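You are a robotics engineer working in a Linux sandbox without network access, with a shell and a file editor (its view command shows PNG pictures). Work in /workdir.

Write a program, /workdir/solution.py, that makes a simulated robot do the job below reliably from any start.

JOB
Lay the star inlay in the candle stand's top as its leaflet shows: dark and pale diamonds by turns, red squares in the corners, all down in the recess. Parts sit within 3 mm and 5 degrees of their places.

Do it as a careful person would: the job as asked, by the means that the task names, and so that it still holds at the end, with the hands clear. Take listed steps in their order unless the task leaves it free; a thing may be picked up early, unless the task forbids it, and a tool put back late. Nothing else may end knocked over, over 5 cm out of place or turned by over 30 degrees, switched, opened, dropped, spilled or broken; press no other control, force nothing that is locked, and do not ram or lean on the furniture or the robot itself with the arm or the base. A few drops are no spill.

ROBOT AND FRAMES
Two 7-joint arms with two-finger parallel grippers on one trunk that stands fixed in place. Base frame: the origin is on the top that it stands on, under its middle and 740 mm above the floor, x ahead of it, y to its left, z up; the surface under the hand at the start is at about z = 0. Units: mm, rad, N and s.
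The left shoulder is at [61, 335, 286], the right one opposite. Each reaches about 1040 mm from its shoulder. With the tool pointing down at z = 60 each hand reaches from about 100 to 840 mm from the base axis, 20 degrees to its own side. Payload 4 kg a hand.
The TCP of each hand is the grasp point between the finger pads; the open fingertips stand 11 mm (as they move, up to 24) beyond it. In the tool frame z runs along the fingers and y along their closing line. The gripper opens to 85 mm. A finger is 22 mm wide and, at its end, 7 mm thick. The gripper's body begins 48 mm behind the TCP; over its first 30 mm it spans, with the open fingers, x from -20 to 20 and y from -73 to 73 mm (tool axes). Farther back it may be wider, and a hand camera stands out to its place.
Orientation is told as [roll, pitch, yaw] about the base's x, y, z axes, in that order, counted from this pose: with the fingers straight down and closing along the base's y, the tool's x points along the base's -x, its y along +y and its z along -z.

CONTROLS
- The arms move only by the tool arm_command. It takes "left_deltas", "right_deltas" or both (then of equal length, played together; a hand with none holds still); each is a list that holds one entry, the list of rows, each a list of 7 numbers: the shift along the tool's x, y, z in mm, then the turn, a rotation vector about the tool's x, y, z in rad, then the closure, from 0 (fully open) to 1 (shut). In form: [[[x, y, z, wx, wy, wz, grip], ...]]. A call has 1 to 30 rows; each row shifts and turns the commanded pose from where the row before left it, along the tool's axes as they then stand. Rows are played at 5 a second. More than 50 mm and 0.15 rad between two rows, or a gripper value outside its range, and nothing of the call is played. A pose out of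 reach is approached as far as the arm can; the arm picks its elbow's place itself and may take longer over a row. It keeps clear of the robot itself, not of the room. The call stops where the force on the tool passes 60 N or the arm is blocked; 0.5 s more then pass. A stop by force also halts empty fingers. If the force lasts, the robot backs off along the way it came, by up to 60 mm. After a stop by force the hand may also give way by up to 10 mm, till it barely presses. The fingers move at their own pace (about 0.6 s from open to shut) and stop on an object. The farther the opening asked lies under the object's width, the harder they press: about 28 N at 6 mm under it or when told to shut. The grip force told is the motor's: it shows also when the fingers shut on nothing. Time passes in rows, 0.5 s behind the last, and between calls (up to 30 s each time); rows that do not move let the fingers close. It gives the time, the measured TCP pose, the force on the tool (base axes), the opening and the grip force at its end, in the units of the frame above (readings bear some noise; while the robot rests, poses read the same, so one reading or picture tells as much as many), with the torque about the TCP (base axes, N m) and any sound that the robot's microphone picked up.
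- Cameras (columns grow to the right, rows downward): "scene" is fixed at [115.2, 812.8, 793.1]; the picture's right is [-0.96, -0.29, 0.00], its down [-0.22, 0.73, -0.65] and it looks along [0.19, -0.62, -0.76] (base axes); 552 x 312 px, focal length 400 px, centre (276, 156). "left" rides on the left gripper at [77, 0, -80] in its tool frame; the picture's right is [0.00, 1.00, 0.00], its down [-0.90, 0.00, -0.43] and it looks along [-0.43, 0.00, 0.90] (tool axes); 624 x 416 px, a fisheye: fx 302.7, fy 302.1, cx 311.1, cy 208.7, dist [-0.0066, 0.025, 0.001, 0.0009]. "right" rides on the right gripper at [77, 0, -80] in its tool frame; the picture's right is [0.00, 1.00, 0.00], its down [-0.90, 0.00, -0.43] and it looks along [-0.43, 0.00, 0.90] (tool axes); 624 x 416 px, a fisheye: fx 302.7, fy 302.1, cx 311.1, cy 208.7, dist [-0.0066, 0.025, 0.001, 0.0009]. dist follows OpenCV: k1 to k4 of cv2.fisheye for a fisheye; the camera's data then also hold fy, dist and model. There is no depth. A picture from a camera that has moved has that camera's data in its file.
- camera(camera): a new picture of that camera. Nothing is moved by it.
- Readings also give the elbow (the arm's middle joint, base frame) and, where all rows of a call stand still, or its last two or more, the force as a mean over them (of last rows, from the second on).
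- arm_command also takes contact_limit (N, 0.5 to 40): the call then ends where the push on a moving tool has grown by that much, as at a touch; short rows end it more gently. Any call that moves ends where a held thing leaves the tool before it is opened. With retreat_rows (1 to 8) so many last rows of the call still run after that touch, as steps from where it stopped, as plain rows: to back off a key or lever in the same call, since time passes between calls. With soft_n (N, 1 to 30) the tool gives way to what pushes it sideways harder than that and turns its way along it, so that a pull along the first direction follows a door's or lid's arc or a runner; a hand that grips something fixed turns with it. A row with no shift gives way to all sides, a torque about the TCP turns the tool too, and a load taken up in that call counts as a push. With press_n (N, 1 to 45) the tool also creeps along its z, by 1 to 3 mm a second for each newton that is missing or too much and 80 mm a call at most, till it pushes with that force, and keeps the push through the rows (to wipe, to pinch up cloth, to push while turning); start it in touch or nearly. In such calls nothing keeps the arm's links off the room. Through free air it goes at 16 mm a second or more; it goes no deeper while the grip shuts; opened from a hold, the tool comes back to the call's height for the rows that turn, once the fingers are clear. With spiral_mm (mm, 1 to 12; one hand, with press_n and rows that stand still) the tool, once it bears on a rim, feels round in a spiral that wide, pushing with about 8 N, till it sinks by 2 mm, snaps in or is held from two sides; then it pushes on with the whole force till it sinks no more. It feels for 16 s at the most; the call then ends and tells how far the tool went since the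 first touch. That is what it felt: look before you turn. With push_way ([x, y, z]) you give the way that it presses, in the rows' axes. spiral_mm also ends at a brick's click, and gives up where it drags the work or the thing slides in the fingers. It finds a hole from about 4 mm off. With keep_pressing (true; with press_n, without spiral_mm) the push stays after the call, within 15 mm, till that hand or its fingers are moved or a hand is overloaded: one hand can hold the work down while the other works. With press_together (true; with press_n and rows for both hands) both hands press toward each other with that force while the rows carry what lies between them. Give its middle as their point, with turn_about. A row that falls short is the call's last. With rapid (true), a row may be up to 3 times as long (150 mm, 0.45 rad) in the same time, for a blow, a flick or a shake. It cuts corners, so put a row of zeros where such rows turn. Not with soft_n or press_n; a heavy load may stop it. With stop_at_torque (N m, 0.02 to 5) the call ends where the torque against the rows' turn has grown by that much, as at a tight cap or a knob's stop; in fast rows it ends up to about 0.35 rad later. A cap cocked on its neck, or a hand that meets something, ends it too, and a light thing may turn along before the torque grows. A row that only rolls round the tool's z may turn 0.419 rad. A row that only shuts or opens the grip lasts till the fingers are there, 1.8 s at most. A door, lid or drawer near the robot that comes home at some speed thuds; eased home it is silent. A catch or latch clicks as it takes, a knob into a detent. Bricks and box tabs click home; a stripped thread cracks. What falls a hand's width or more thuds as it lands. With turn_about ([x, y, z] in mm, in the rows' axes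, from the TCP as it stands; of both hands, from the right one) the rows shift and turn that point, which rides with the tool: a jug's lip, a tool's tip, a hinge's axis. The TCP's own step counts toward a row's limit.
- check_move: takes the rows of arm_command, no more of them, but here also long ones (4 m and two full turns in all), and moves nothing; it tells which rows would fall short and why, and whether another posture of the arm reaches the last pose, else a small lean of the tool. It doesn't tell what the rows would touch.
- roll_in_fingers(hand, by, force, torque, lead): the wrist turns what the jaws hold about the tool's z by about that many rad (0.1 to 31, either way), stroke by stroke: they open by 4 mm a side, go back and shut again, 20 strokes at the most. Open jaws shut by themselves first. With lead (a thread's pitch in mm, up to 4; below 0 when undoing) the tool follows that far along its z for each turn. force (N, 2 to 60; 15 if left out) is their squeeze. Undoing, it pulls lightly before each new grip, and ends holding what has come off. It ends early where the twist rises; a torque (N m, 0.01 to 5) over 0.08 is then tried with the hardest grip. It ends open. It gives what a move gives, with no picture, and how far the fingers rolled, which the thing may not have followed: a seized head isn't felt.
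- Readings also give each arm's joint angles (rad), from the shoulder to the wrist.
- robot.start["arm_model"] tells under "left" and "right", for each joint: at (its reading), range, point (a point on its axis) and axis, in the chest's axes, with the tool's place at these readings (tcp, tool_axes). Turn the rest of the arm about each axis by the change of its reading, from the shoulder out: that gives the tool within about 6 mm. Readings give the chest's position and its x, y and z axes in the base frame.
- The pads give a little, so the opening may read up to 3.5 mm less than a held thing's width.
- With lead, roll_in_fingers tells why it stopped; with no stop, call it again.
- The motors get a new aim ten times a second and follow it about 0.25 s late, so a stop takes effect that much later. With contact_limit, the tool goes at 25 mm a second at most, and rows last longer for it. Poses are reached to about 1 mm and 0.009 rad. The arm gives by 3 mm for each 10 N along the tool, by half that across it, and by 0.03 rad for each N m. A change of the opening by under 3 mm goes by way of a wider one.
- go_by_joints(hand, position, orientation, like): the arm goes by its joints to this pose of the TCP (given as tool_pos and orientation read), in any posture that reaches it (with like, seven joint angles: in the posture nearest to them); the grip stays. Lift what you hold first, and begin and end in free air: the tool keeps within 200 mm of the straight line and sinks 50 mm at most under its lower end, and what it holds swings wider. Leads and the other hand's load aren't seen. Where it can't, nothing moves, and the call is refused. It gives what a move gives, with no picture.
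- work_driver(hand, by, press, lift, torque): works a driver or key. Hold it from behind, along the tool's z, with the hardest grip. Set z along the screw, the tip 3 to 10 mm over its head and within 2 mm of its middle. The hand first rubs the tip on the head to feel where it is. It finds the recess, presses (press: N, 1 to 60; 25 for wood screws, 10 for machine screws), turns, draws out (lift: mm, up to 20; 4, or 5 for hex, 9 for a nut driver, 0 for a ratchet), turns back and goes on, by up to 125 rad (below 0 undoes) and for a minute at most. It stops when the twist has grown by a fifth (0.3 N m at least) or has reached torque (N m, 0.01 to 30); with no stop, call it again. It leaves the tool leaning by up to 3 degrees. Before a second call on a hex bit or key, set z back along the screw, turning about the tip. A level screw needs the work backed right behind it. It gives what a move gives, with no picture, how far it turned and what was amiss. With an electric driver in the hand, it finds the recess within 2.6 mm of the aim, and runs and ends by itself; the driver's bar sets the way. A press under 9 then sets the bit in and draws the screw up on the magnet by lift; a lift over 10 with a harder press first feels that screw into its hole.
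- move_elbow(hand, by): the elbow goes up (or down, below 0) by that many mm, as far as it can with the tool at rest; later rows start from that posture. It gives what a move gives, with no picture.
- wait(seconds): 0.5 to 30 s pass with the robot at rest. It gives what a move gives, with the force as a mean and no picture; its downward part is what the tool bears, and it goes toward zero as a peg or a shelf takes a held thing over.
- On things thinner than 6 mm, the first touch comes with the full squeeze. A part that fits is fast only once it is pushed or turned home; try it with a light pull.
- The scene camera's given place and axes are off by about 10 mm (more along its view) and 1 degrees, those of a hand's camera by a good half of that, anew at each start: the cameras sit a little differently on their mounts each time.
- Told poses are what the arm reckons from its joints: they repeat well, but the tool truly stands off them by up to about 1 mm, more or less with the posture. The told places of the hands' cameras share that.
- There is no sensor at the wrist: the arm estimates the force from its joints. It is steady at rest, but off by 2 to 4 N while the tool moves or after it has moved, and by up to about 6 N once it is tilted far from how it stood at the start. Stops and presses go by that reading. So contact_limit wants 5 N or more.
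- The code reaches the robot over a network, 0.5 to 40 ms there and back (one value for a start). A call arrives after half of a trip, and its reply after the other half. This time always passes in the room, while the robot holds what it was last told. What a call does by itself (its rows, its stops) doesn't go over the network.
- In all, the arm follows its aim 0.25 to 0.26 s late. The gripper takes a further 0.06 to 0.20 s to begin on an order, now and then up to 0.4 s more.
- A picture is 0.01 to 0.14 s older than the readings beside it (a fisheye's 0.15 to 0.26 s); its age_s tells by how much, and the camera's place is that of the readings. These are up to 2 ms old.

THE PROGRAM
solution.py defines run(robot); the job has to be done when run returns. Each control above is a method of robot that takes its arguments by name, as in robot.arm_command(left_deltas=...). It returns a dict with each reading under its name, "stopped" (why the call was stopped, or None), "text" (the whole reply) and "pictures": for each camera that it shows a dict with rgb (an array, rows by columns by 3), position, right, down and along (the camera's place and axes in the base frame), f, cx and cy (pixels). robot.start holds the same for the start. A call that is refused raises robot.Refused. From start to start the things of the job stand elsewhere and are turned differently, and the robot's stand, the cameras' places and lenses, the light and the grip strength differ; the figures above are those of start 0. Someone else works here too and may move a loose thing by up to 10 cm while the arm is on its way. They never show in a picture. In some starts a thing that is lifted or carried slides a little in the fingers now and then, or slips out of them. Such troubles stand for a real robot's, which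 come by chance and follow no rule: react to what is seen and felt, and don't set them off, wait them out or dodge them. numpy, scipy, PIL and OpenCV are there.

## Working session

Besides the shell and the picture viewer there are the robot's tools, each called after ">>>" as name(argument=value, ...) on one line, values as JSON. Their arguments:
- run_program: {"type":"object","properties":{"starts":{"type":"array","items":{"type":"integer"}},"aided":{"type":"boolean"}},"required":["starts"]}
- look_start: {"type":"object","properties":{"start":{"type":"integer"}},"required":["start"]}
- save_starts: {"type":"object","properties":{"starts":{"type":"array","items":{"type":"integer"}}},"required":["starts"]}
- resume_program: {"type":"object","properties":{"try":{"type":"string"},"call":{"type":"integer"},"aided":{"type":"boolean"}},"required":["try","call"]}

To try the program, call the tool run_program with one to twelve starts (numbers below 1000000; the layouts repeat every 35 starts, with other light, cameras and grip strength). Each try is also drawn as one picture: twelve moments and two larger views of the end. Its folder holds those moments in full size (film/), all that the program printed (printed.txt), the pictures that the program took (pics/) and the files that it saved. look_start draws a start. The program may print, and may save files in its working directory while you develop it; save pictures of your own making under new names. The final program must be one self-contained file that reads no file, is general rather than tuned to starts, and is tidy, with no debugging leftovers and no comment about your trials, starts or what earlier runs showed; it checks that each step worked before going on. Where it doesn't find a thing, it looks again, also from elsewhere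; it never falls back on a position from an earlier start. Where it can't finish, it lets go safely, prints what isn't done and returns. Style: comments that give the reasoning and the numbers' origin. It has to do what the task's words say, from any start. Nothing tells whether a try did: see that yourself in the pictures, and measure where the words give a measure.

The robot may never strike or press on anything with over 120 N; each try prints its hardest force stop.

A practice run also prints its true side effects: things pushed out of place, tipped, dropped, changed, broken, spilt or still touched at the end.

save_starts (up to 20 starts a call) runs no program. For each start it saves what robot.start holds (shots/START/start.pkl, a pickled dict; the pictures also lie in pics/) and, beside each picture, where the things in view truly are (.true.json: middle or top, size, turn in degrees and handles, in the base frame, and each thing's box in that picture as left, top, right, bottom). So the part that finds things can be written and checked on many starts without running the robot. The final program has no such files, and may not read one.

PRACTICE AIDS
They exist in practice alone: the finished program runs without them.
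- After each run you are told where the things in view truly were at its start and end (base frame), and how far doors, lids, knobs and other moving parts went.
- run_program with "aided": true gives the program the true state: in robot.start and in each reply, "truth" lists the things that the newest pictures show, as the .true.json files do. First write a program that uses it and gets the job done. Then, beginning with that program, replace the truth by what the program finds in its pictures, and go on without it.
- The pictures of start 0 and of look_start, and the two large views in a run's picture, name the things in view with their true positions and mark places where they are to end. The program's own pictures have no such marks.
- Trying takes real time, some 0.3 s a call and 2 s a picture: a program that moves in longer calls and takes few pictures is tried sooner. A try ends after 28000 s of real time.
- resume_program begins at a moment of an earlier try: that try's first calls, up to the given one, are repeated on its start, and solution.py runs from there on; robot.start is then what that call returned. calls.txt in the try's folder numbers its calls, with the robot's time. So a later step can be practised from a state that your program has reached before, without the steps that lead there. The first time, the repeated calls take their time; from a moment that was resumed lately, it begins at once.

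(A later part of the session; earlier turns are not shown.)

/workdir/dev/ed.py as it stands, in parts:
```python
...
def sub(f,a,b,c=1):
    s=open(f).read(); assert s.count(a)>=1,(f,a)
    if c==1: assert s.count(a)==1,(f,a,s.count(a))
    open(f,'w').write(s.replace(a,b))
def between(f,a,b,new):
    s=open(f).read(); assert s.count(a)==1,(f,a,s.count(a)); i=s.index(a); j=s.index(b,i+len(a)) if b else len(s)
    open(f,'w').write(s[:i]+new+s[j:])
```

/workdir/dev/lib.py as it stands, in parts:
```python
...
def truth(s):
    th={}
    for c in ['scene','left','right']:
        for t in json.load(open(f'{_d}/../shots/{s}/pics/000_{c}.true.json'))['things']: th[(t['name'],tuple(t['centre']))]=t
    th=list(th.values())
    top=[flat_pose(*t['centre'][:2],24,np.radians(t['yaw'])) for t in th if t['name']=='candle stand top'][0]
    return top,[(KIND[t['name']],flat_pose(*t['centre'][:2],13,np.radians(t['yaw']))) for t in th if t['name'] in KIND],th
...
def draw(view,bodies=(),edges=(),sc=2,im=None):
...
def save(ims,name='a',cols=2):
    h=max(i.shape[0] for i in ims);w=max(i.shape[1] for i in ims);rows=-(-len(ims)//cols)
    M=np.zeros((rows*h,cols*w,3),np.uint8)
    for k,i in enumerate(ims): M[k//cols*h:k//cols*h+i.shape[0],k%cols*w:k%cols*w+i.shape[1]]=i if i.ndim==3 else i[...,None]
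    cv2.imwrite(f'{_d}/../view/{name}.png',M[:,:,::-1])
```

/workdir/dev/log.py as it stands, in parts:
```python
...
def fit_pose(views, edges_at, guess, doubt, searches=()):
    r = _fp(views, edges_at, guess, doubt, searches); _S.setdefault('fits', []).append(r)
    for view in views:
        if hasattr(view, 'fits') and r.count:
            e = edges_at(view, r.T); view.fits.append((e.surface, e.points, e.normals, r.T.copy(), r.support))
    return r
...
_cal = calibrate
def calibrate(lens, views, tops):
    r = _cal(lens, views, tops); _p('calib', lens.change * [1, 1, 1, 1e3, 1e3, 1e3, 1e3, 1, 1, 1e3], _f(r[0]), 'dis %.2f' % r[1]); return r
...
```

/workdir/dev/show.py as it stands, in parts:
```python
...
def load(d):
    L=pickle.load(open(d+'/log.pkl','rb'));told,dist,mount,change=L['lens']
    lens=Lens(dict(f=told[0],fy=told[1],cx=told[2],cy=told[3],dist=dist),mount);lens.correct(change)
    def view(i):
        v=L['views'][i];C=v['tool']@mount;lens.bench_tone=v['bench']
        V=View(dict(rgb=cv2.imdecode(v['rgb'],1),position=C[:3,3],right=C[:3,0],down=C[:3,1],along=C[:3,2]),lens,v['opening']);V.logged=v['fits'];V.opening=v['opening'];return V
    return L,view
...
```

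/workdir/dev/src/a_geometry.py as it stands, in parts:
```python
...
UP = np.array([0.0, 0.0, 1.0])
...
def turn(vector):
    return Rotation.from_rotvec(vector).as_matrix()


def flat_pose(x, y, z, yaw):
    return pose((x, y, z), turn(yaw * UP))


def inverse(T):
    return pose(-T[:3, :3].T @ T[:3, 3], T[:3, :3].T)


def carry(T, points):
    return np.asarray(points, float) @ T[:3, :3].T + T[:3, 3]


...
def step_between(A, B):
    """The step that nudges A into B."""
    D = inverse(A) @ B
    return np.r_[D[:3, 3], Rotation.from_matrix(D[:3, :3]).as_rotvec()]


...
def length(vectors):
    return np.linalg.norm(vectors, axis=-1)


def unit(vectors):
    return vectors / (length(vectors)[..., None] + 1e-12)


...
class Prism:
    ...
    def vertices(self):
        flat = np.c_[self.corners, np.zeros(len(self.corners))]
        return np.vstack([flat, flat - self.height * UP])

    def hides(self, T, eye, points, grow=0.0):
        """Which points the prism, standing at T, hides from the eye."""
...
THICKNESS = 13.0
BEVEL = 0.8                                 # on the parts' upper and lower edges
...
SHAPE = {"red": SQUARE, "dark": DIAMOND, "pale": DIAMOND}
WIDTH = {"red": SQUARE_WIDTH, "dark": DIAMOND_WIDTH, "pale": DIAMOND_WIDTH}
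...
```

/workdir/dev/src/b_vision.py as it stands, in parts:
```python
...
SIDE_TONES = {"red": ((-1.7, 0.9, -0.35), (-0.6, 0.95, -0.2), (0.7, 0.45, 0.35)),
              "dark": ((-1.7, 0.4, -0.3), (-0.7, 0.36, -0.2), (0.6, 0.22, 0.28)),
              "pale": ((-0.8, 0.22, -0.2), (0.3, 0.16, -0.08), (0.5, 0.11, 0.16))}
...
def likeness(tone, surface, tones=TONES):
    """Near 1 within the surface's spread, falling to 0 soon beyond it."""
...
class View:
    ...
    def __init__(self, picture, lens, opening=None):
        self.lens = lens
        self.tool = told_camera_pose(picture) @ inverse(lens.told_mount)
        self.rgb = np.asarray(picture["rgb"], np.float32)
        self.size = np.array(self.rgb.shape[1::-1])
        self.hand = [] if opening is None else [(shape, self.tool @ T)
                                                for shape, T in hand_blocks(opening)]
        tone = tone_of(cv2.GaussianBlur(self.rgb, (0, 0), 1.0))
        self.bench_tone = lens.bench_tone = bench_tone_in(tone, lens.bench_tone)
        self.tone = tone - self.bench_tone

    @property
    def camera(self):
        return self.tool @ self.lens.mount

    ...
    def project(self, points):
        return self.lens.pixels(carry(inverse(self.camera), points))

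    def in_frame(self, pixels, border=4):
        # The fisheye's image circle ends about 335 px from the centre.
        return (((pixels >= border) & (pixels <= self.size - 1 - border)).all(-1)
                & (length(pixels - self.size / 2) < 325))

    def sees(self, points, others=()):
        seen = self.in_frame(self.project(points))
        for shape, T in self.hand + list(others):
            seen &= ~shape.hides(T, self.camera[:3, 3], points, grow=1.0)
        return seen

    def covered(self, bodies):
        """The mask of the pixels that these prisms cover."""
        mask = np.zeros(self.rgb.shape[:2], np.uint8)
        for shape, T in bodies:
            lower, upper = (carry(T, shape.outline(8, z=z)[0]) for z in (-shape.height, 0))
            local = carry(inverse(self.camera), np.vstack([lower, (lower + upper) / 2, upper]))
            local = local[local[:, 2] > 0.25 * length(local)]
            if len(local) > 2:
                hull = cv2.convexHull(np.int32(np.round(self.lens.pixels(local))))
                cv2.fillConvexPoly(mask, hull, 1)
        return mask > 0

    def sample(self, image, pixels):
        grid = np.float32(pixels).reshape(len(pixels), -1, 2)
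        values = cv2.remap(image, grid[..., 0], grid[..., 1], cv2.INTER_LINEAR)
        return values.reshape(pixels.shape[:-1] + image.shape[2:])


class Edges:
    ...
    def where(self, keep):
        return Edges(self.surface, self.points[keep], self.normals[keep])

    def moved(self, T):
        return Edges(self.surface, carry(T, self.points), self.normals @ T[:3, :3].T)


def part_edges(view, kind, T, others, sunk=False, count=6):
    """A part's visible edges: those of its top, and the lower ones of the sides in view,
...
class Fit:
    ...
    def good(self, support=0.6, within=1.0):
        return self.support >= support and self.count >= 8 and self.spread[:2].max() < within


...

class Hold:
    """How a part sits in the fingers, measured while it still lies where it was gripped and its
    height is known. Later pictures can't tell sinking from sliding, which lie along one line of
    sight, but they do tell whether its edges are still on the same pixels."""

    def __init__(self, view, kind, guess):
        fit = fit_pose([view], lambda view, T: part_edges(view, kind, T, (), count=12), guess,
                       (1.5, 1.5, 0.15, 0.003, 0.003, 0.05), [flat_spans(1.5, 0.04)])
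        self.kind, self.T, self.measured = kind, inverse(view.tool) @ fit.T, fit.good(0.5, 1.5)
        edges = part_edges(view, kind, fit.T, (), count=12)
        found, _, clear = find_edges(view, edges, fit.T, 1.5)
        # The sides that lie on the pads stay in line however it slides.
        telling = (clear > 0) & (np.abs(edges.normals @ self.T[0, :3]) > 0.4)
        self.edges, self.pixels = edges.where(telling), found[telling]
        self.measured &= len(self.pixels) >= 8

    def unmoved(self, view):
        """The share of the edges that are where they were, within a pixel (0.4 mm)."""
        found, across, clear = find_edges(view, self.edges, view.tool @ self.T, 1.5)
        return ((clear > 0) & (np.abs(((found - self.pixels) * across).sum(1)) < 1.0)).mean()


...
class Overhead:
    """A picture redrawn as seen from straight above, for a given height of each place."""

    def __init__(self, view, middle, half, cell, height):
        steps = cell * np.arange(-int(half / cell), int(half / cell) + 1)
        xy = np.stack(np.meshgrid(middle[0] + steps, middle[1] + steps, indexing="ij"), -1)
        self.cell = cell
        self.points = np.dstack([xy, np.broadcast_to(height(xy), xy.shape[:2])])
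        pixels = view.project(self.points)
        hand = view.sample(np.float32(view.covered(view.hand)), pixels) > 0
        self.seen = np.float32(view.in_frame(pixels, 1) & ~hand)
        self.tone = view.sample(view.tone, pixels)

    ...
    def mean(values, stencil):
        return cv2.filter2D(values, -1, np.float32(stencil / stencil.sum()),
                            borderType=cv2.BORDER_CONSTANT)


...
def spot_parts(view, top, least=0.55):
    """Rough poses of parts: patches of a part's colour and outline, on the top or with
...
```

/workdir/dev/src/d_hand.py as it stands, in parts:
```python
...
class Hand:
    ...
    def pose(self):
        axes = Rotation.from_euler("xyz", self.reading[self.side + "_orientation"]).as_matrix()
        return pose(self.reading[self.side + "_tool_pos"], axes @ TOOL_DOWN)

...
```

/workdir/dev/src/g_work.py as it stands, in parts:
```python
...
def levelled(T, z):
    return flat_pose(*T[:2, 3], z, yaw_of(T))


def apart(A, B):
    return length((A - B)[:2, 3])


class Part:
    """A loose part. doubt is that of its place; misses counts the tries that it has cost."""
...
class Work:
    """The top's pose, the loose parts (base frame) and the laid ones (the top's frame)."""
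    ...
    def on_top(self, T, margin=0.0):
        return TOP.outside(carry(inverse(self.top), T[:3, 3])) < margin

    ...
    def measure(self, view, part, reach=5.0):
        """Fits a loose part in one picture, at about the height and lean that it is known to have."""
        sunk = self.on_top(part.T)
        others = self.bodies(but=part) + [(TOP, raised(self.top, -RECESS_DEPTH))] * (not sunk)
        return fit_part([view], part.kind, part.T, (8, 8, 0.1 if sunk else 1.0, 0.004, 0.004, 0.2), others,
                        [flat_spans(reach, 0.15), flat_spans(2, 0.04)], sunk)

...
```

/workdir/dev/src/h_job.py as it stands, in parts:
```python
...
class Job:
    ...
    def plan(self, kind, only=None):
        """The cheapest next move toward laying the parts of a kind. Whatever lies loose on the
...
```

View /workdir/view/a.png

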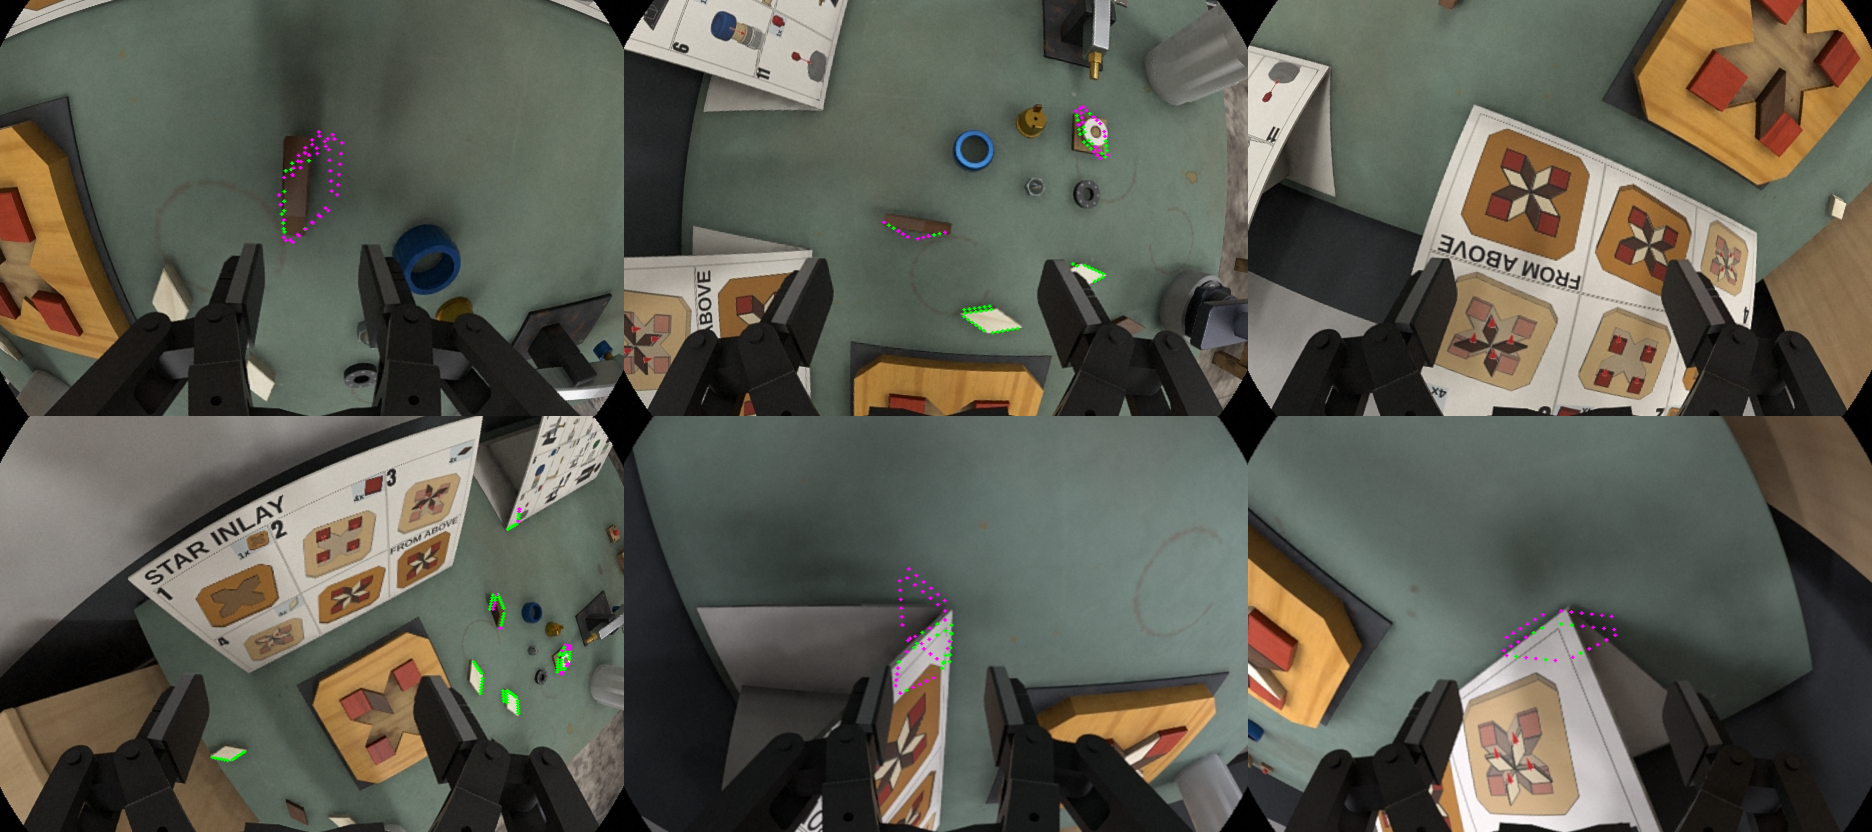

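```bash
cd /workdir && cat > dev/t19.py <<'E'
from show import *
import re
def sil(view,kind,T):
    body=np.uint8(view.covered([(SHAPE[kind],T)]))
    px=view.lens.focal[0]/length(T[:3,3]-view.camera[:3,3])
    out=cv2.distanceTransform(1-body,cv2.DIST_L2,3);inn=cv2.distanceTransform(body,cv2.DIST_L2,3)
    free=~view.covered(view.hand)
    ring=(out>2+px)&(out<2+6*px)&free; inner=(inn>1+px)&free
    col=lambda m:(np.maximum(likeness(view.tone[m],kind),likeness(view.tone[m],kind,SIDE_TONES))>.4).mean()
    ground=(np.maximum(likeness(view.tone[ring],'bench'),likeness(view.tone[ring],'pad'))>.3).mean()
    return col(inner),(likeness(view.tone[ring],kind)>.4).mean(),ground
rows=[]
for d in sys.argv[1:]:
    s=int(d.split('start')[1]);top,parts,_=truth(s);L,view=load(d)
    for i in range(len(L['views'])):
        v=view(i)
        if v.camera[2,3]<150 or (i>8 and v.camera[2,3]<230 and i%3): continue
        w=Work();w.top=top
        for kind,g in spot_parts(v,top,0.45):
            if w.on_top(g): continue
            f=w.measure(v,Part(kind,levelled(g,13)))
            if not f.good(.55,3): continue
            true=any(k==kind and apart(T,f.T)<12 for k,T in parts)
            rows.append((s,i,kind,true,*f.T[:2,3].round(),f.support,f.count,f.spread[:2].max(),*sil(v,kind,f.T),length(f.T[:3,3]-v.camera[:3,3])))
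pickle.dump(rows,open('view/rows%s.pkl'%sys.argv[1][-2:],'wb'))
E
(PYTHONPATH=dev:$PYTHONPATH OMP_NUM_THREADS=1 python3 dev/t19.py runs/012_start{2,4,5} & PYTHONPATH=dev:$PYTHONPATH OMP_NUM_THREADS=1 python3 dev/t19.py runs/012_start{13,19,24}; wait) 2>&1 | tail -5; python3 - <<'E'
import pickle,numpy as np,glob
np.set_printoptions(suppress=True,precision=2,linewidth=200)
R=sum([pickle.load(open(f,'rb')) for f in glob.glob('/workdir/view/rows*.pkl')],[])
for k in ('red','dark','pale'):
    A=np.array([r[6:] for r in R if r[2]==k and r[3]]);print(k,len(A));print(np.percentile(A,[1,5,20,50,80,95,99],axis=0))
for r in R:
    if not r[3]: print(*r[:3],np.array(r[4:]))
E
```

```text
red 92
[[  0.86  10.73   0.26   0.93   0.     0.79 157.8 ]
 [  0.97  12.     0.34   0.94   0.     0.95 170.97]
 [  1.    12.     0.69   0.96   0.     1.   261.2 ]
 [  1.    24.     0.94   0.99   0.     1.   473.92]
 [  1.    30.     1.18   1.     0.     1.   589.69]
 [  1.    36.     1.33   1.     0.     1.   646.74]
 [  1.    36.     1.43   1.     0.     1.   695.45]]
dark 153
[[  0.8   10.52   0.46   0.85   0.     0.91 156.72]
 [  0.83  12.     0.57   0.89   0.     0.98 181.29]
 [  0.96  13.8    0.85   0.94   0.     1.   260.49]
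 [  1.    24.     1.2    0.97   0.     1.   323.13]
 [  1.    35.     1.59   0.99   0.     1.   531.21]
 [  1.    36.     2.4    1.     0.     1.   578.36]
 [  1.    36.     2.54   1.     0.     1.   618.35]]
pale 181
[[  0.72  11.8    0.37   0.96   0.     0.73 175.02]
 [  0.8   12.     0.45   0.99   0.     0.85 184.76]
 [  0.92  12.     0.81   1.     0.     1.   255.11]
 [  1.    26.     1.12   1.     0.     1.   324.55]
 [  1.    34.     1.48   1.     0.     1.   537.09]
 [  1.    36.     2.18   1.     0.     1.   597.55]
 [  1.    36.     2.36   1.     0.03   1.   635.71]]
2 0 pale [526.   -29.     0.67   8.     2.57   0.83   0.2    0.62 587.58]
2 0 pale [533.   364.     0.92  11.     2.33   0.78   0.24   0.62 599.2 ]
2 1 pale [533.   -34.     0.75   9.     2.64   0.86   0.17   0.56 634.2 ]
2 2 pale [535.   -34.     0.75  18.     1.94   0.92   0.22   0.54 375.59]
2 5 pale [537.   -35.     0.62  15.     2.32   0.96   0.23   0.57 360.76]
2 6 pale [540.   369.     0.67  16.     0.61   0.92   0.31   0.56 181.43]
2 39 dark [418.   -21.     0.83  25.     0.5    1.     0.     1.   166.95]
2 49 pale [-94.    35.     0.57  17.     1.66   0.86   0.36   0.47 421.6 ]
2 49 pale [ 546.   -226.      0.64   14.      2.83    0.94    0.24    0.43  551.56]
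2 53 dark [393.   -90.     0.72  26.     1.57   0.86   0.     1.   658.5 ]
2 53 pale [ 197.   -217.      0.67   24.      2.28    0.82    0.      0.86  807.49]
2 53 pale [529.   -34.     0.72  13.     2.37   0.65   0.18   0.5  604.87]
2 58 pale [ 201.   -212.      0.56   20.      1.17    0.77    0.05    0.73  380.69]
2 63 dark [392.   -87.     0.79  19.     1.73   0.82   0.     1.   627.93]
2 63 pale [ 199.   -218.      0.67   24.      2.08    0.8     0.      0.82  773.77]
2 63 pale [530.   -31.     0.67  12.     2.23   0.67   0.17   0.51 578.03]
2 63 pale [778.   487.     0.67   8.     2.28   0.92   0.32   0.52 604.42]
4 0 pale [542.   696.     0.67   8.     2.86   0.99   0.27   0.54 589.72]
4 2 pale [540.   695.     0.71  17.     1.75   1.     0.29   0.55 341.04]
5 0 pale [527.   685.     0.75   9.     2.42   0.82   0.29   0.61 604.02]
5 1 pale [204.    84.     0.58  21.     1.77   0.82   0.04   0.76 631.42]
5 1 pale [534.   683.     0.75  12.     2.9    0.93   0.17   0.71 582.48]
5 6 pale [533.   686.     0.67  16.     0.66   0.92   0.32   0.56 189.52]
5 45 dark [260.   719.     0.8   24.     0.43   1.     0.     1.   170.58]
5 51 dark [262.   719.     0.77  23.     0.45   1.     0.     1.   170.39]
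5 57 dark [261.   740.     0.8   24.     0.43   1.     0.     0.99 169.89]
5 60 dark [420.   259.     0.83  25.     0.53   1.     0.     0.87 176.51]
5 63 dark [261.   742.     1.    19.     1.33   0.98   0.     1.   287.8 ]
13 0 pale [532.   689.     0.83  10.     1.97   0.78   0.26   0.61 592.95]
13 1 pale [206.    82.     0.69  25.     1.73   0.82   0.03   0.76 643.91]
13 1 pale [535.   296.     0.75   9.     2.68   0.83   0.21   0.6  616.99]
13 4 pale [538.   673.     0.58  21.     1.49   0.97   0.3    0.41 344.38]
13 33 red [220.   429.     0.8    8.     1.38   1.     0.61   0.36 213.13]
13 33 red [221.   457.     0.8    8.     1.39   0.82   0.61   0.35 213.19]
13 39 red [481.   160.     1.    30.     0.3    1.     0.     0.84 162.4 ]
19 0 pale [540.   403.     0.83  10.     2.14   0.83   0.24   0.6  610.43]
19 1 pale [533.     3.     0.75   9.     2.36   0.88   0.18   0.56 612.14]
19 1 pale [533.   390.     0.56  10.     2.19   0.73   0.23   0.54 510.49]
19 2 pale [298.   476.     0.64  16.     1.4    0.9    0.22   0.74 368.34]
19 2 pale [537.     2.     0.62  15.     1.87   0.92   0.23   0.55 354.36]
19 5 pale [535.     2.     0.78  18.     1.64   0.91   0.25   0.65 346.3 ]
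19 8 red [451.   132.     1.     8.     1.08   1.     0.63   0.34 209.93]
19 36 pale [534.     1.     0.82  18.     1.22   0.88   0.24   0.53 315.55]
19 48 pale [532.     4.     0.8   12.     1.74   0.94   0.17   0.71 341.97]
19 63 pale [525.    11.     0.6    9.     1.97   0.71   0.14   0.74 298.12]
19 81 pale [551.    10.     0.67  16.     2.03   0.72   0.2    0.57 364.61]
24 0 pale [536.   392.     0.83  10.     2.39   0.82   0.24   0.61 600.41]
24 1 pale [531.     0.     0.67   8.     2.56   0.71   0.19   0.61 617.25]
24 5 pale [390.    -5.     0.56  20.     1.07   0.81   0.23   0.72 269.16]
24 12 red [409.   -56.     0.97  35.     0.87   0.98   0.     1.   258.6 ]
24 15 red [211.   252.     1.     9.     1.44   0.99   0.59   0.15 298.22]
24 15 red [409.   -57.     1.    21.     1.01   0.97   0.     0.87 304.86]
24 18 red [409.   -56.     0.97  29.     0.36   1.     0.     0.98 170.43]
24 45 pale [394.    -8.     0.59  17.     1.53   0.76   0.23   0.7  352.28]
```

```bash
cd /workdir && cp -r dev/src dev/src_012 && cat dev/ed.py && python3 - <<'E'
exec(open('dev/ed.py').read())
# ---- vision ----
sub(B,'''        self.tone = tone - self.bench_tone

''','''        self.tone = tone - self.bench_tone
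        self.hand_mask = None

''')
between(B,'    def sees(self, points, others=()):','    def covered(self','''    def sees(self, points, others=()):
        """Which points are in sight. The hand counts as a bit larger than it is, as its model is
        rough, and other bodies as smaller by their bevels."""
        seen = self.in_frame(self.project(points))
        for bodies, grow in ((self.hand, 1.0), (others, -BEVEL)):
            for shape, T in bodies:
                seen &= ~shape.hides(T, self.camera[:3, 3], points, grow)
        return seen

    def unhidden(self, bodies=()):
        """A map of the pixels that neither the hand nor these bodies cover."""
        if self.hand_mask is None:
            self.hand_mask = self.covered(self.hand)
        return np.float32(~(self.hand_mask | self.covered(bodies)))

''')
between(B,'class Hold:','def calibrate(','''def colour_of(tone, kind):
    return np.maximum(likeness(tone, kind), likeness(tone, kind, SIDE_TONES))


def patch_match(view, unhidden, kind, T):
    """How well a part at T accounts for a patch of its colour: the share of that colour within
    its silhouette, less twice the share in a band round it. None if too little of it shows."""
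    hull = cv2.convexHull(np.float32(view.project(carry(T, SHAPE[kind].vertices()))))[:, 0]
    sides = np.roll(hull, -1, 0) - hull
    ends = np.r_[0, np.cumsum(length(sides))]
    run = np.linspace(0, ends[-1], 48, endpoint=False)
    side = np.searchsorted(ends, run, "right") - 1
    border = hull[side] + unit(sides[side]) * (run - ends[side])[:, None]
    outward = unit(sides[side]) @ [[0, -1], [1, 0]]
    middle, per_mm = border.mean(0), view.lens.focal[0] / length((T - view.camera)[:3, 3])
    shares = []
    for pixels, colour in ((middle + np.multiply.outer((0.3, 0.55, 0.8), border - middle), colour_of),
                           (border + np.multiply.outer(2 + per_mm * np.array([1.5, 3, 5]), outward), likeness)):
        seen = view.in_frame(pixels, 1) & (view.sample(unhidden, pixels) > 0.9)
        if seen.mean() < 0.35:
            return None
        shares.append(np.minimum(1, colour(view.sample(view.tone, pixels)[seen], kind) / 0.5).mean())
    return shares[0] - 2 * shares[1]


class Hold:
    """How a part sits in the fingers: T, in the tool's frame. It is measured while the part still
    lies where it was gripped, since one picture can't tell height from distance. The pads square
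    it up and centre it; across is where they hold the parts' middles, if that is known yet."""

    def __init__(self, view, kind, lying, across):
        # The fit's frame is level and in the part's middle, with its y along the closing line.
        closing = unit(view.tool[:3, 1] * (1, 1, 0))
        frame = pose(lying[:3, 3], np.c_[np.cross(closing, UP), closing, UP])
        frame[:3, 3] += closing * ((across or 0) - carry(inverse(view.tool), lying[:3, 3])[1])
        side = max(SHAPE[kind].normals, key=lambda normal: lying[:3, :2] @ normal @ closing)
        self.kind, self.part = kind, flat_pose(0, 0, 0, np.pi / 2 - np.arctan2(side[1], side[0]))
        play = 1.0 if across is None else 0.2
        fit = fit_pose([view], self.edges, frame, (1.5, play, 0.1, 0.002, 0.002, 0.005),
                       [(2.5, play, 0, 0, 0, 0)])
        self.frame, self.measured = inverse(view.tool) @ fit.T, fit.good(0.5, 1.0)
        self.T = self.frame @ self.part

    def edges(self, view, frame):
        return part_edges(view, self.kind, frame @ self.part, (), count=12).moved(self.part)

    def slid(self, view):
        """By how much either end of the part seems to have sunk or risen since. A slide along
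        the pads looks much the same."""
        def crosswise(view, frame):
            edges = self.edges(view, frame)
            return edges.where(np.abs(edges.normals[:, 0]) > 0.4)

        before = view.tool @ self.frame
        fit = fit_pose([view], crosswise, before, (0.05, 0.05, 3, 0.001, 0.05, 0.001), [(0, 0, 6, 0, 0.2, 0)])
        step = step_between(before, fit.T)
        return abs(step[2]) + 15 * abs(step[4]) if fit.good(0.35) else np.inf


''')
sub(B,'''        hand = view.sample(np.float32(view.covered(view.hand)), pixels) > 0
        self.seen = np.float32(view.in_frame(pixels, 1) & ~hand)
''','''        self.seen = np.float32(view.in_frame(pixels, 1) & (view.sample(view.unhidden(known), pixels) == 1))
''')
sub(B,'def __init__(self, view, middle, half, cell, height):','def __init__(self, view, middle, half, cell, height, known=()):')
open(B,'a').write('''

def standing_pose(kind, x, y, z, yaw, lean):
    """The pose of a part that stands on one of its sides, by the place of its centre."""
    side = np.r_[SHAPE[kind].normals[0], 0]
    on_edge = np.array([np.cross(side, UP), UP, -side])
    return flat_pose(x, y, z, yaw) @ pose(axes=turn((lean, 0, 0)) @ on_edge) @ pose(THICKNESS / 2 * UP)


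def fit_standing(views, kind, place, radius, ground, known):
    """The best match and pose for a part that stands on edge near a place, among the patches of its
    colour that known bodies don't account for. ground gives the height that it may stand on."""
    sights = [(view, view.unhidden(known)) for view in views]

    def match(values):
        T = standing_pose(kind, *values)
        matches = [each for each in (patch_match(*sight, kind, T) for sight in sights) if each is not None]
        return np.mean(matches) if len(matches) > 1 else -1.0

    # At the height of the part's centre, the patches of all pictures overlap.
    plans = [Overhead(view, place, radius, 2.0, lambda xy: ground(xy) + WIDTH[kind] / 2, known) for view in views]
    colour = (sum(colour_of(plan.tone, kind) * plan.seen for plan in plans)
              / np.maximum(sum(plan.seen for plan in plans), 2))
    colour = cv2.GaussianBlur(np.float32(colour), (0, 0), 2.5)
    peaks = (colour > 0.4) & (colour == ndimage.maximum_filter(colour, 11))
    guesses = [max((np.r_[centre, yaw, 0] for yaw in np.arange(0, 6.2, np.pi / 12)), key=match)
               for centre in plans[0].points[peaks][np.argsort(-colour[peaks])[:8]]]
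    best = -1.0, None
    for guess in sorted(guesses, key=match)[-3:]:
        for turned in (guess, guess + (0, 0, 0, np.pi, 0)):
            simplex = turned + np.vstack([np.zeros(5), np.diag((5, 5, 4, 0.2, 0.2))])
            result = optimize.minimize(lambda values: 0.05 * values[4] ** 2 - match(values), turned, method="Nelder-Mead",
                                       options={"initial_simplex": simplex, "maxfev": 120})
            if -result.fun > best[0]:
                best = -result.fun, standing_pose(kind, *result.x)
    return best
''')
E
cat > dev/t20.py <<'E'
from show import *
import re
for d in sys.argv[1:]:
    L,view=load(d);lines=[l for l in open(d+'/printed.txt') if l.strip()]
    print(d)
    cur=None;out='';ys=[]
    for l in lines:
        m=re.search(r'look (\d+) tool',l)
        if m: cur=int(m.group(1))
        m=re.search(r'PLAN (\w+)',l)
        if m: kind=m.group(1)
        if ' hold ' in l or 'unmoved' in l:
            v=view(cur)
            if ' hold ' in l:
                T=[T for s,p,n,T,sup in v.logged if s==kind][-1]
                H=Hold(v,kind,T,np.mean(ys) if ys else None)
                if kind=='red': ys.append(H.T[1,3])
                print(out);out='%3d %-4s %s hold %s vs old %s %.1f'%(cur,kind,H.measured,H.T[:3,3],(H.T-inverse(v.tool)@T)[:2,3],np.degrees(step_between(inverse(v.tool)@T,H.T)[5]))
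            else:
                out+=' | %.2f (u%s)'%(H.slid(v),l.split()[-1])
    print(out)
E
PYTHONPATH=dev:$PYTHONPATH python3 dev/t20.py runs/012_start{2,4,5,13,19,24}
```

```text
A,B,C,D,R,F,G,H=['dev/src/'+n+'.py' for n in 'a_geometry b_vision c_arm d_hand e_room f_grips g_work h_job'.split()]
def sub(f,a,b,c=1):
    s=open(f).read(); assert s.count(a)>=1,(f,a)
    if c==1: assert s.count(a)==1,(f,a,s.count(a))
    open(f,'w').write(s.replace(a,b))
def between(f,a,b,new):
    s=open(f).read(); assert s.count(a)==1,(f,a,s.count(a)); i=s.index(a); j=s.index(b,i+len(a)) if b else len(s)
    open(f,'w').write(s[:i]+new+s[j:])
runs/012_start2

  7 red  True hold [-0.39 -0.19 15.7 ] vs old [0.   0.04] 0.2 | 0.08 (u0.83) | 0.20 (u0.83) | 0.23 (u0.64)
 13 red  True hold [-4.56 -0.17 15.65] vs old [-0.01 -0.15] 0.2 | 0.07 (u0.86) | 0.22 (u1.00)
 18 red  True hold [ 0.49 -0.1  17.08] vs old [-0.01 -0.15] 0.1 | 0.10 (u1.00) | 0.16 (u0.97)
 23 red  True hold [ 1.59 -0.18 17.49] vs old [-0.01  0.17] 0.3 | 0.31 (u1.00) | 0.45 (u0.81)
 28 dark True hold [-8.03 -0.1  16.42] vs old [-0.04 -0.06] -0.1 | 0.04 (u0.81) | 0.23 (u0.94)
 33 dark True hold [ 7.84 -0.11 16.68] vs old [ 0.01 -0.11] -0.5 | 5.11 (u0.15)
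 40 dark True hold [ 9.05 -0.11 16.85] vs old [-0.01 -0.05] -0.2 | 4.24 (u0.26)
runs/012_start4

  7 red  True hold [-1.12  0.38 15.82] vs old [-0.01  0.06] 0.2 | 0.17 (u0.81) | 0.17 (u1.00)
 12 red  True hold [-8.21  0.34 15.29] vs old [0.   0.05] 0.0 | 0.11 (u0.94) | 0.12 (u0.64)
 17 red  True hold [ 3.78  0.48 15.23] vs old [ 0.   -0.08] 0.2
 22 red  True hold [-0.42  0.35 15.18] vs old [0.01 0.13] 0.1 | 0.10 (u1.00) | 0.16 (u0.67)
 27 red  True hold [ 0.5   0.29 15.32] vs old [-0.02  0.18] 0.0 | 0.29 (u0.75) | 0.28 (u0.97)
 32 dark True hold [ 7.39  0.26 16.79] vs old [0.05 0.04] -0.1 | 0.24 (u0.74) | 0.32 (u0.65)
 37 dark True hold [-8.48  0.31 16.61] vs old [0.03 0.11] 0.3 | 0.15 (u0.91) | 0.14 (u0.82)
 42 dark True hold [ 6.57  0.39 18.18] vs old [-0.03 -0.04] -0.1 | 0.18 (u0.56) | 0.25 (u0.59)
 47 dark True hold [-2.06  0.31 21.29] vs old [0.18 0.25] 0.5 | 1.67 (u0.83) | 5.96 (u0.71)
 55 pale True hold [ 0.24  0.07 18.7 ] vs old [-0.2   0.27] 0.2 | 0.19 (u0.97) | 0.24 (u0.97) | 0.36 (u0.85)
 61 pale True hold [ 0.47  0.14 18.79] vs old [0.12 0.09] -0.1 | 0.22 (u0.92) | 0.27 (u0.92) | 0.26 (u0.94)
 67 pale True hold [-3.95  0.27 19.42] vs old [-0.03  0.05] 0.0 | 0.37 (u0.86) | 0.34 (u0.60) | 0.29 (u0.60)
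 73 pale True hold [-3.38  0.18 21.99] vs old [0.08 0.09] 0.0 | 0.58 (u0.96) | 0.60 (u1.00) | 0.72 (u0.96)
runs/012_start5

  7 red  True hold [ 0.05  0.12 15.1 ] vs old [ 0.03 -0.  ] -0.4 | 0.10 (u1.00) | 0.15 (u1.00)
 12 red  True hold [-0.77  0.09 15.42] vs old [0.02 0.08] 0.4 | 0.10 (u1.00) | 0.25 (u0.75)
 21 red  True hold [ 4.4  -0.03 15.56] vs old [-0.01  0.13] 0.0 | 0.06 (u1.00) | 0.12 (u0.72)
 30 red  True hold [ 0.75  0.02 18.1 ] vs old [0.01 0.05] -0.0 | 0.11 (u1.00) | 0.22 (u1.00)
 35 dark True hold [-6.06  0.02 16.57] vs old [0.4  0.27] -0.5 | 0.25 (u0.80) | 0.20 (u0.87)
 40 dark True hold [ 7.49 -0.11 16.88] vs old [0.4  0.76] 0.5 | 2.63 (u0.53)
 47 dark True hold [ 6.71  0.13 16.84] vs old [-0.03 -0.09] -0.2 | 0.27 (u0.59) | 0.27 (u0.62)
 52 dark False hold [ 6.79 -0.08 16.38] vs old [-0.19  0.53] 1.1 | 3.13 (u0.52)
 59 dark True hold [-5.19 -0.01 16.74] vs old [2.01 0.93] 2.4
 62 dark True hold [ 7.23  0.04 17.12] vs old [ 0.03 -0.1 ] -0.4 | 0.36 (u0.55)
runs/012_start13

  7 red  True hold [-1.19  0.29 15.77] vs old [-0. -0.] 0.1 | 0.08 (u0.97) | 0.12 (u1.00)
 12 red  True hold [-4.87  0.28 15.05] vs old [ 0.01 -0.04] 0.2 | 0.02 (u1.00) | 0.10 (u0.69)
 17 red  True hold [-0.97  0.34 15.24] vs old [-0.   -0.08] 0.0
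 22 red  True hold [-1.22  0.27 15.56] vs old [-0.02  0.04] 0.1 | 0.17 (u1.00) | 0.12 (u1.00)
 32 red  True hold [-2.1   0.25 17.91] vs old [-0.   0.1] 0.3 | 1.87 (u0.84) | 1.87 (u0.88)
 40 red  True hold [-5.05  0.18 15.41] vs old [0.01 0.15] 0.1 | 0.15 (u1.00) | 0.15 (u0.92)
runs/012_start19

  7 red  True hold [-0.5   0.64 15.48] vs old [ 0.01 -0.02] 0.1 | 0.25 (u1.00) | 0.23 (u1.00)
 12 red  True hold [-0.04  0.56 15.64] vs old [-0.    0.07] -0.0 | 0.04 (u1.00) | 0.16 (u1.00)
 17 red  True hold [ 0.85  0.63 17.48] vs old [-0.   -0.07] 0.0 | 0.35 (u0.97) | 0.32 (u0.94)
 22 red  True hold [-0.98  0.66 17.56] vs old [ 0.02 -0.03] 0.1 | 1.69 (u0.81) | 1.65 (u0.81) | 1.71 (u0.89)
 28 dark True hold [ 8.1   0.53 17.09] vs old [0.04 0.02] -0.1 | 0.25 (u0.61) | 0.21 (u0.65)
 33 dark True hold [-7.59  0.53 17.51] vs old [0.01 0.07] 0.2 | 0.14 (u0.88) | 0.12 (u0.94)
 38 dark True hold [-8.21  0.51 16.77] vs old [0.17 0.17] -0.1 | 0.10 (u0.72) | 0.25 (u0.79)
 45 dark True hold [-6.86  0.5  16.99] vs old [0.14 0.17] 0.2 | 0.13 (u0.93) | 2.33 (u0.72)
 50 pale True hold [-0.21  0.49 18.32] vs old [-0.1  0.1] -0.1 | 0.24 (u0.94) | 0.25 (u0.94) | 0.27 (u0.71)
 56 pale True hold [ 3.17  0.56 19.81] vs old [-0.02  0.07] 0.1 | 0.19 (u1.00) | 0.17 (u1.00) | 0.20 (u0.67)
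 62 pale True hold [-4.31  0.4  17.94] vs old [-0.09  0.13] 0.1 | 0.16 (u0.91) | 0.12 (u0.91) | 0.20 (u0.65)
 68 pale True hold [-3.21  0.49 21.84] vs old [0.13 0.1 ] -0.3 | 1.31 (u0.96) | 1.66 (u0.88) | 1.82 (u0.88)
runs/012_start24

 11 red  True hold [ 2.81  0.52 15.47] vs old [-0.   -0.08] -0.2 | 2.13 (u0.97) | 2.22 (u0.92)
 19 red  True hold [-0.54  0.54 14.96] vs old [ 0.01 -0.02] 0.1 | 0.24 (u1.00) | 0.22 (u1.00)
 24 red  True hold [-3.78  0.57 15.28] vs old [ 0.   -0.04] 0.1 | 0.20 (u0.83) | 0.25 (u1.00)
 29 red  True hold [-1.    0.54 14.78] vs old [-0.01  0.05] -0.0 | 0.24 (u1.00) | 0.35 (u0.72)
 34 red  True hold [-6.58  0.67 17.89] vs old [-0.09 -0.17] -0.8 | 0.25 (u1.00) | 1.43 (u0.89)
 42 red  True hold [ 4.39  0.7  17.46] vs old [-0.   -0.12] 0.2 | 0.59 (u0.92) | 0.56 (u0.83)
 47 dark True hold [ 7.31  0.53 16.58] vs old [0.03 0.03] -0.0 | 0.09 (u0.56) | 2.41 (u0.56)
 52 dark True hold [ 7.42  0.53 16.1 ] vs old [0.06 0.02] -0.2 | 0.26 (u0.76) | 0.75 (u0.28)
 60 dark True hold [-7.83  0.56 16.6 ] vs old [-0.02  0.01] 0.1 | 0.07 (u0.85) | 0.07 (u0.94)
 65 dark True hold [-2.76  0.75 20.72] vs old [-0.14 -0.16] 0.2 | 0.30 (u0.79) | 7.83 (u0.46)
```

```bash
cd /workdir && cat > dev/t21.py <<'E'
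from show import *
ims=[]
for s,kind,y,ids in ((13,'red',.3,(32,33)),(19,'red',.6,(22,23)),(24,'red',None,(11,12)),(4,'dark',.35,(47,49)),(5,'dark',.05,(40,41)),(24,'dark',.58,(65,67))):
    L,view=load('runs/012_start%d'%s);v=view(ids[0])
    T=[T for k,p,n,T,sup in v.logged if k==kind][-1];H=Hold(v,kind,T,y)
    for i in ids:
        v=view(i);b=v.tool@H.frame
        cw=lambda view,f:(lambda e:e.where(np.abs(e.normals[:,0])>.4))(H.edges(view,f))
        f=fit_pose([v],cw,b,(0.05, 0.05, 3, 0.001, 0.05, 0.001), [(0, 0, 6, 0, 0.2, 0)]);g=fit_pose([v],cw,b,(0.05, 0.05, .05, 0.001, 0.001, 0.001))
        print(s,i,step_between(b,f.T)[[2,4]],'%.2f %d | %.2f %d'%(f.support,f.count,g.support,g.count))
        im=draw(v,edges=[(H.edges(v,b),b)],sc=2.4)[int(130*2.4):int(340*2.4),int(215*2.4):int(410*2.4)].copy();cv2.putText(im,'%d/%d'%(s,i),(4,16),0,.6,(255,255,0),2);ims.append(im)
save(ims,'a',4)
E
PYTHONPATH=dev:$PYTHONPATH python3 dev/t21.py
```

```text
13 32 [ 0. -0.] 0.67 24 | 0.67 24
13 33 [1.09 0.05] 0.67 24 | 0.75 27
19 22 [ 0.12 -0.02] 1.00 36 | 1.00 36
19 23 [1.22 0.03] 0.64 23 | 0.75 27
24 11 [-0.03 -0.  ] 1.00 36 | 1.00 36
24 12 [1.29 0.06] 0.72 26 | 0.97 35
4 47 [-2.21 -0.03] 1.00 24 | 0.96 23
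4 49 [-5.39  0.04] 0.96 23 | 0.83 20
5 40 [-0.32  0.02] 0.75 27 | 0.61 22
5 41 [-2.01 -0.04] 0.58 21 | 0.19 7
24 65 [-1.43 -0.01] 0.83 20 | 0.88 21
24 67 [-7.11 -0.05] 0.88 21 | 0.46 11
```

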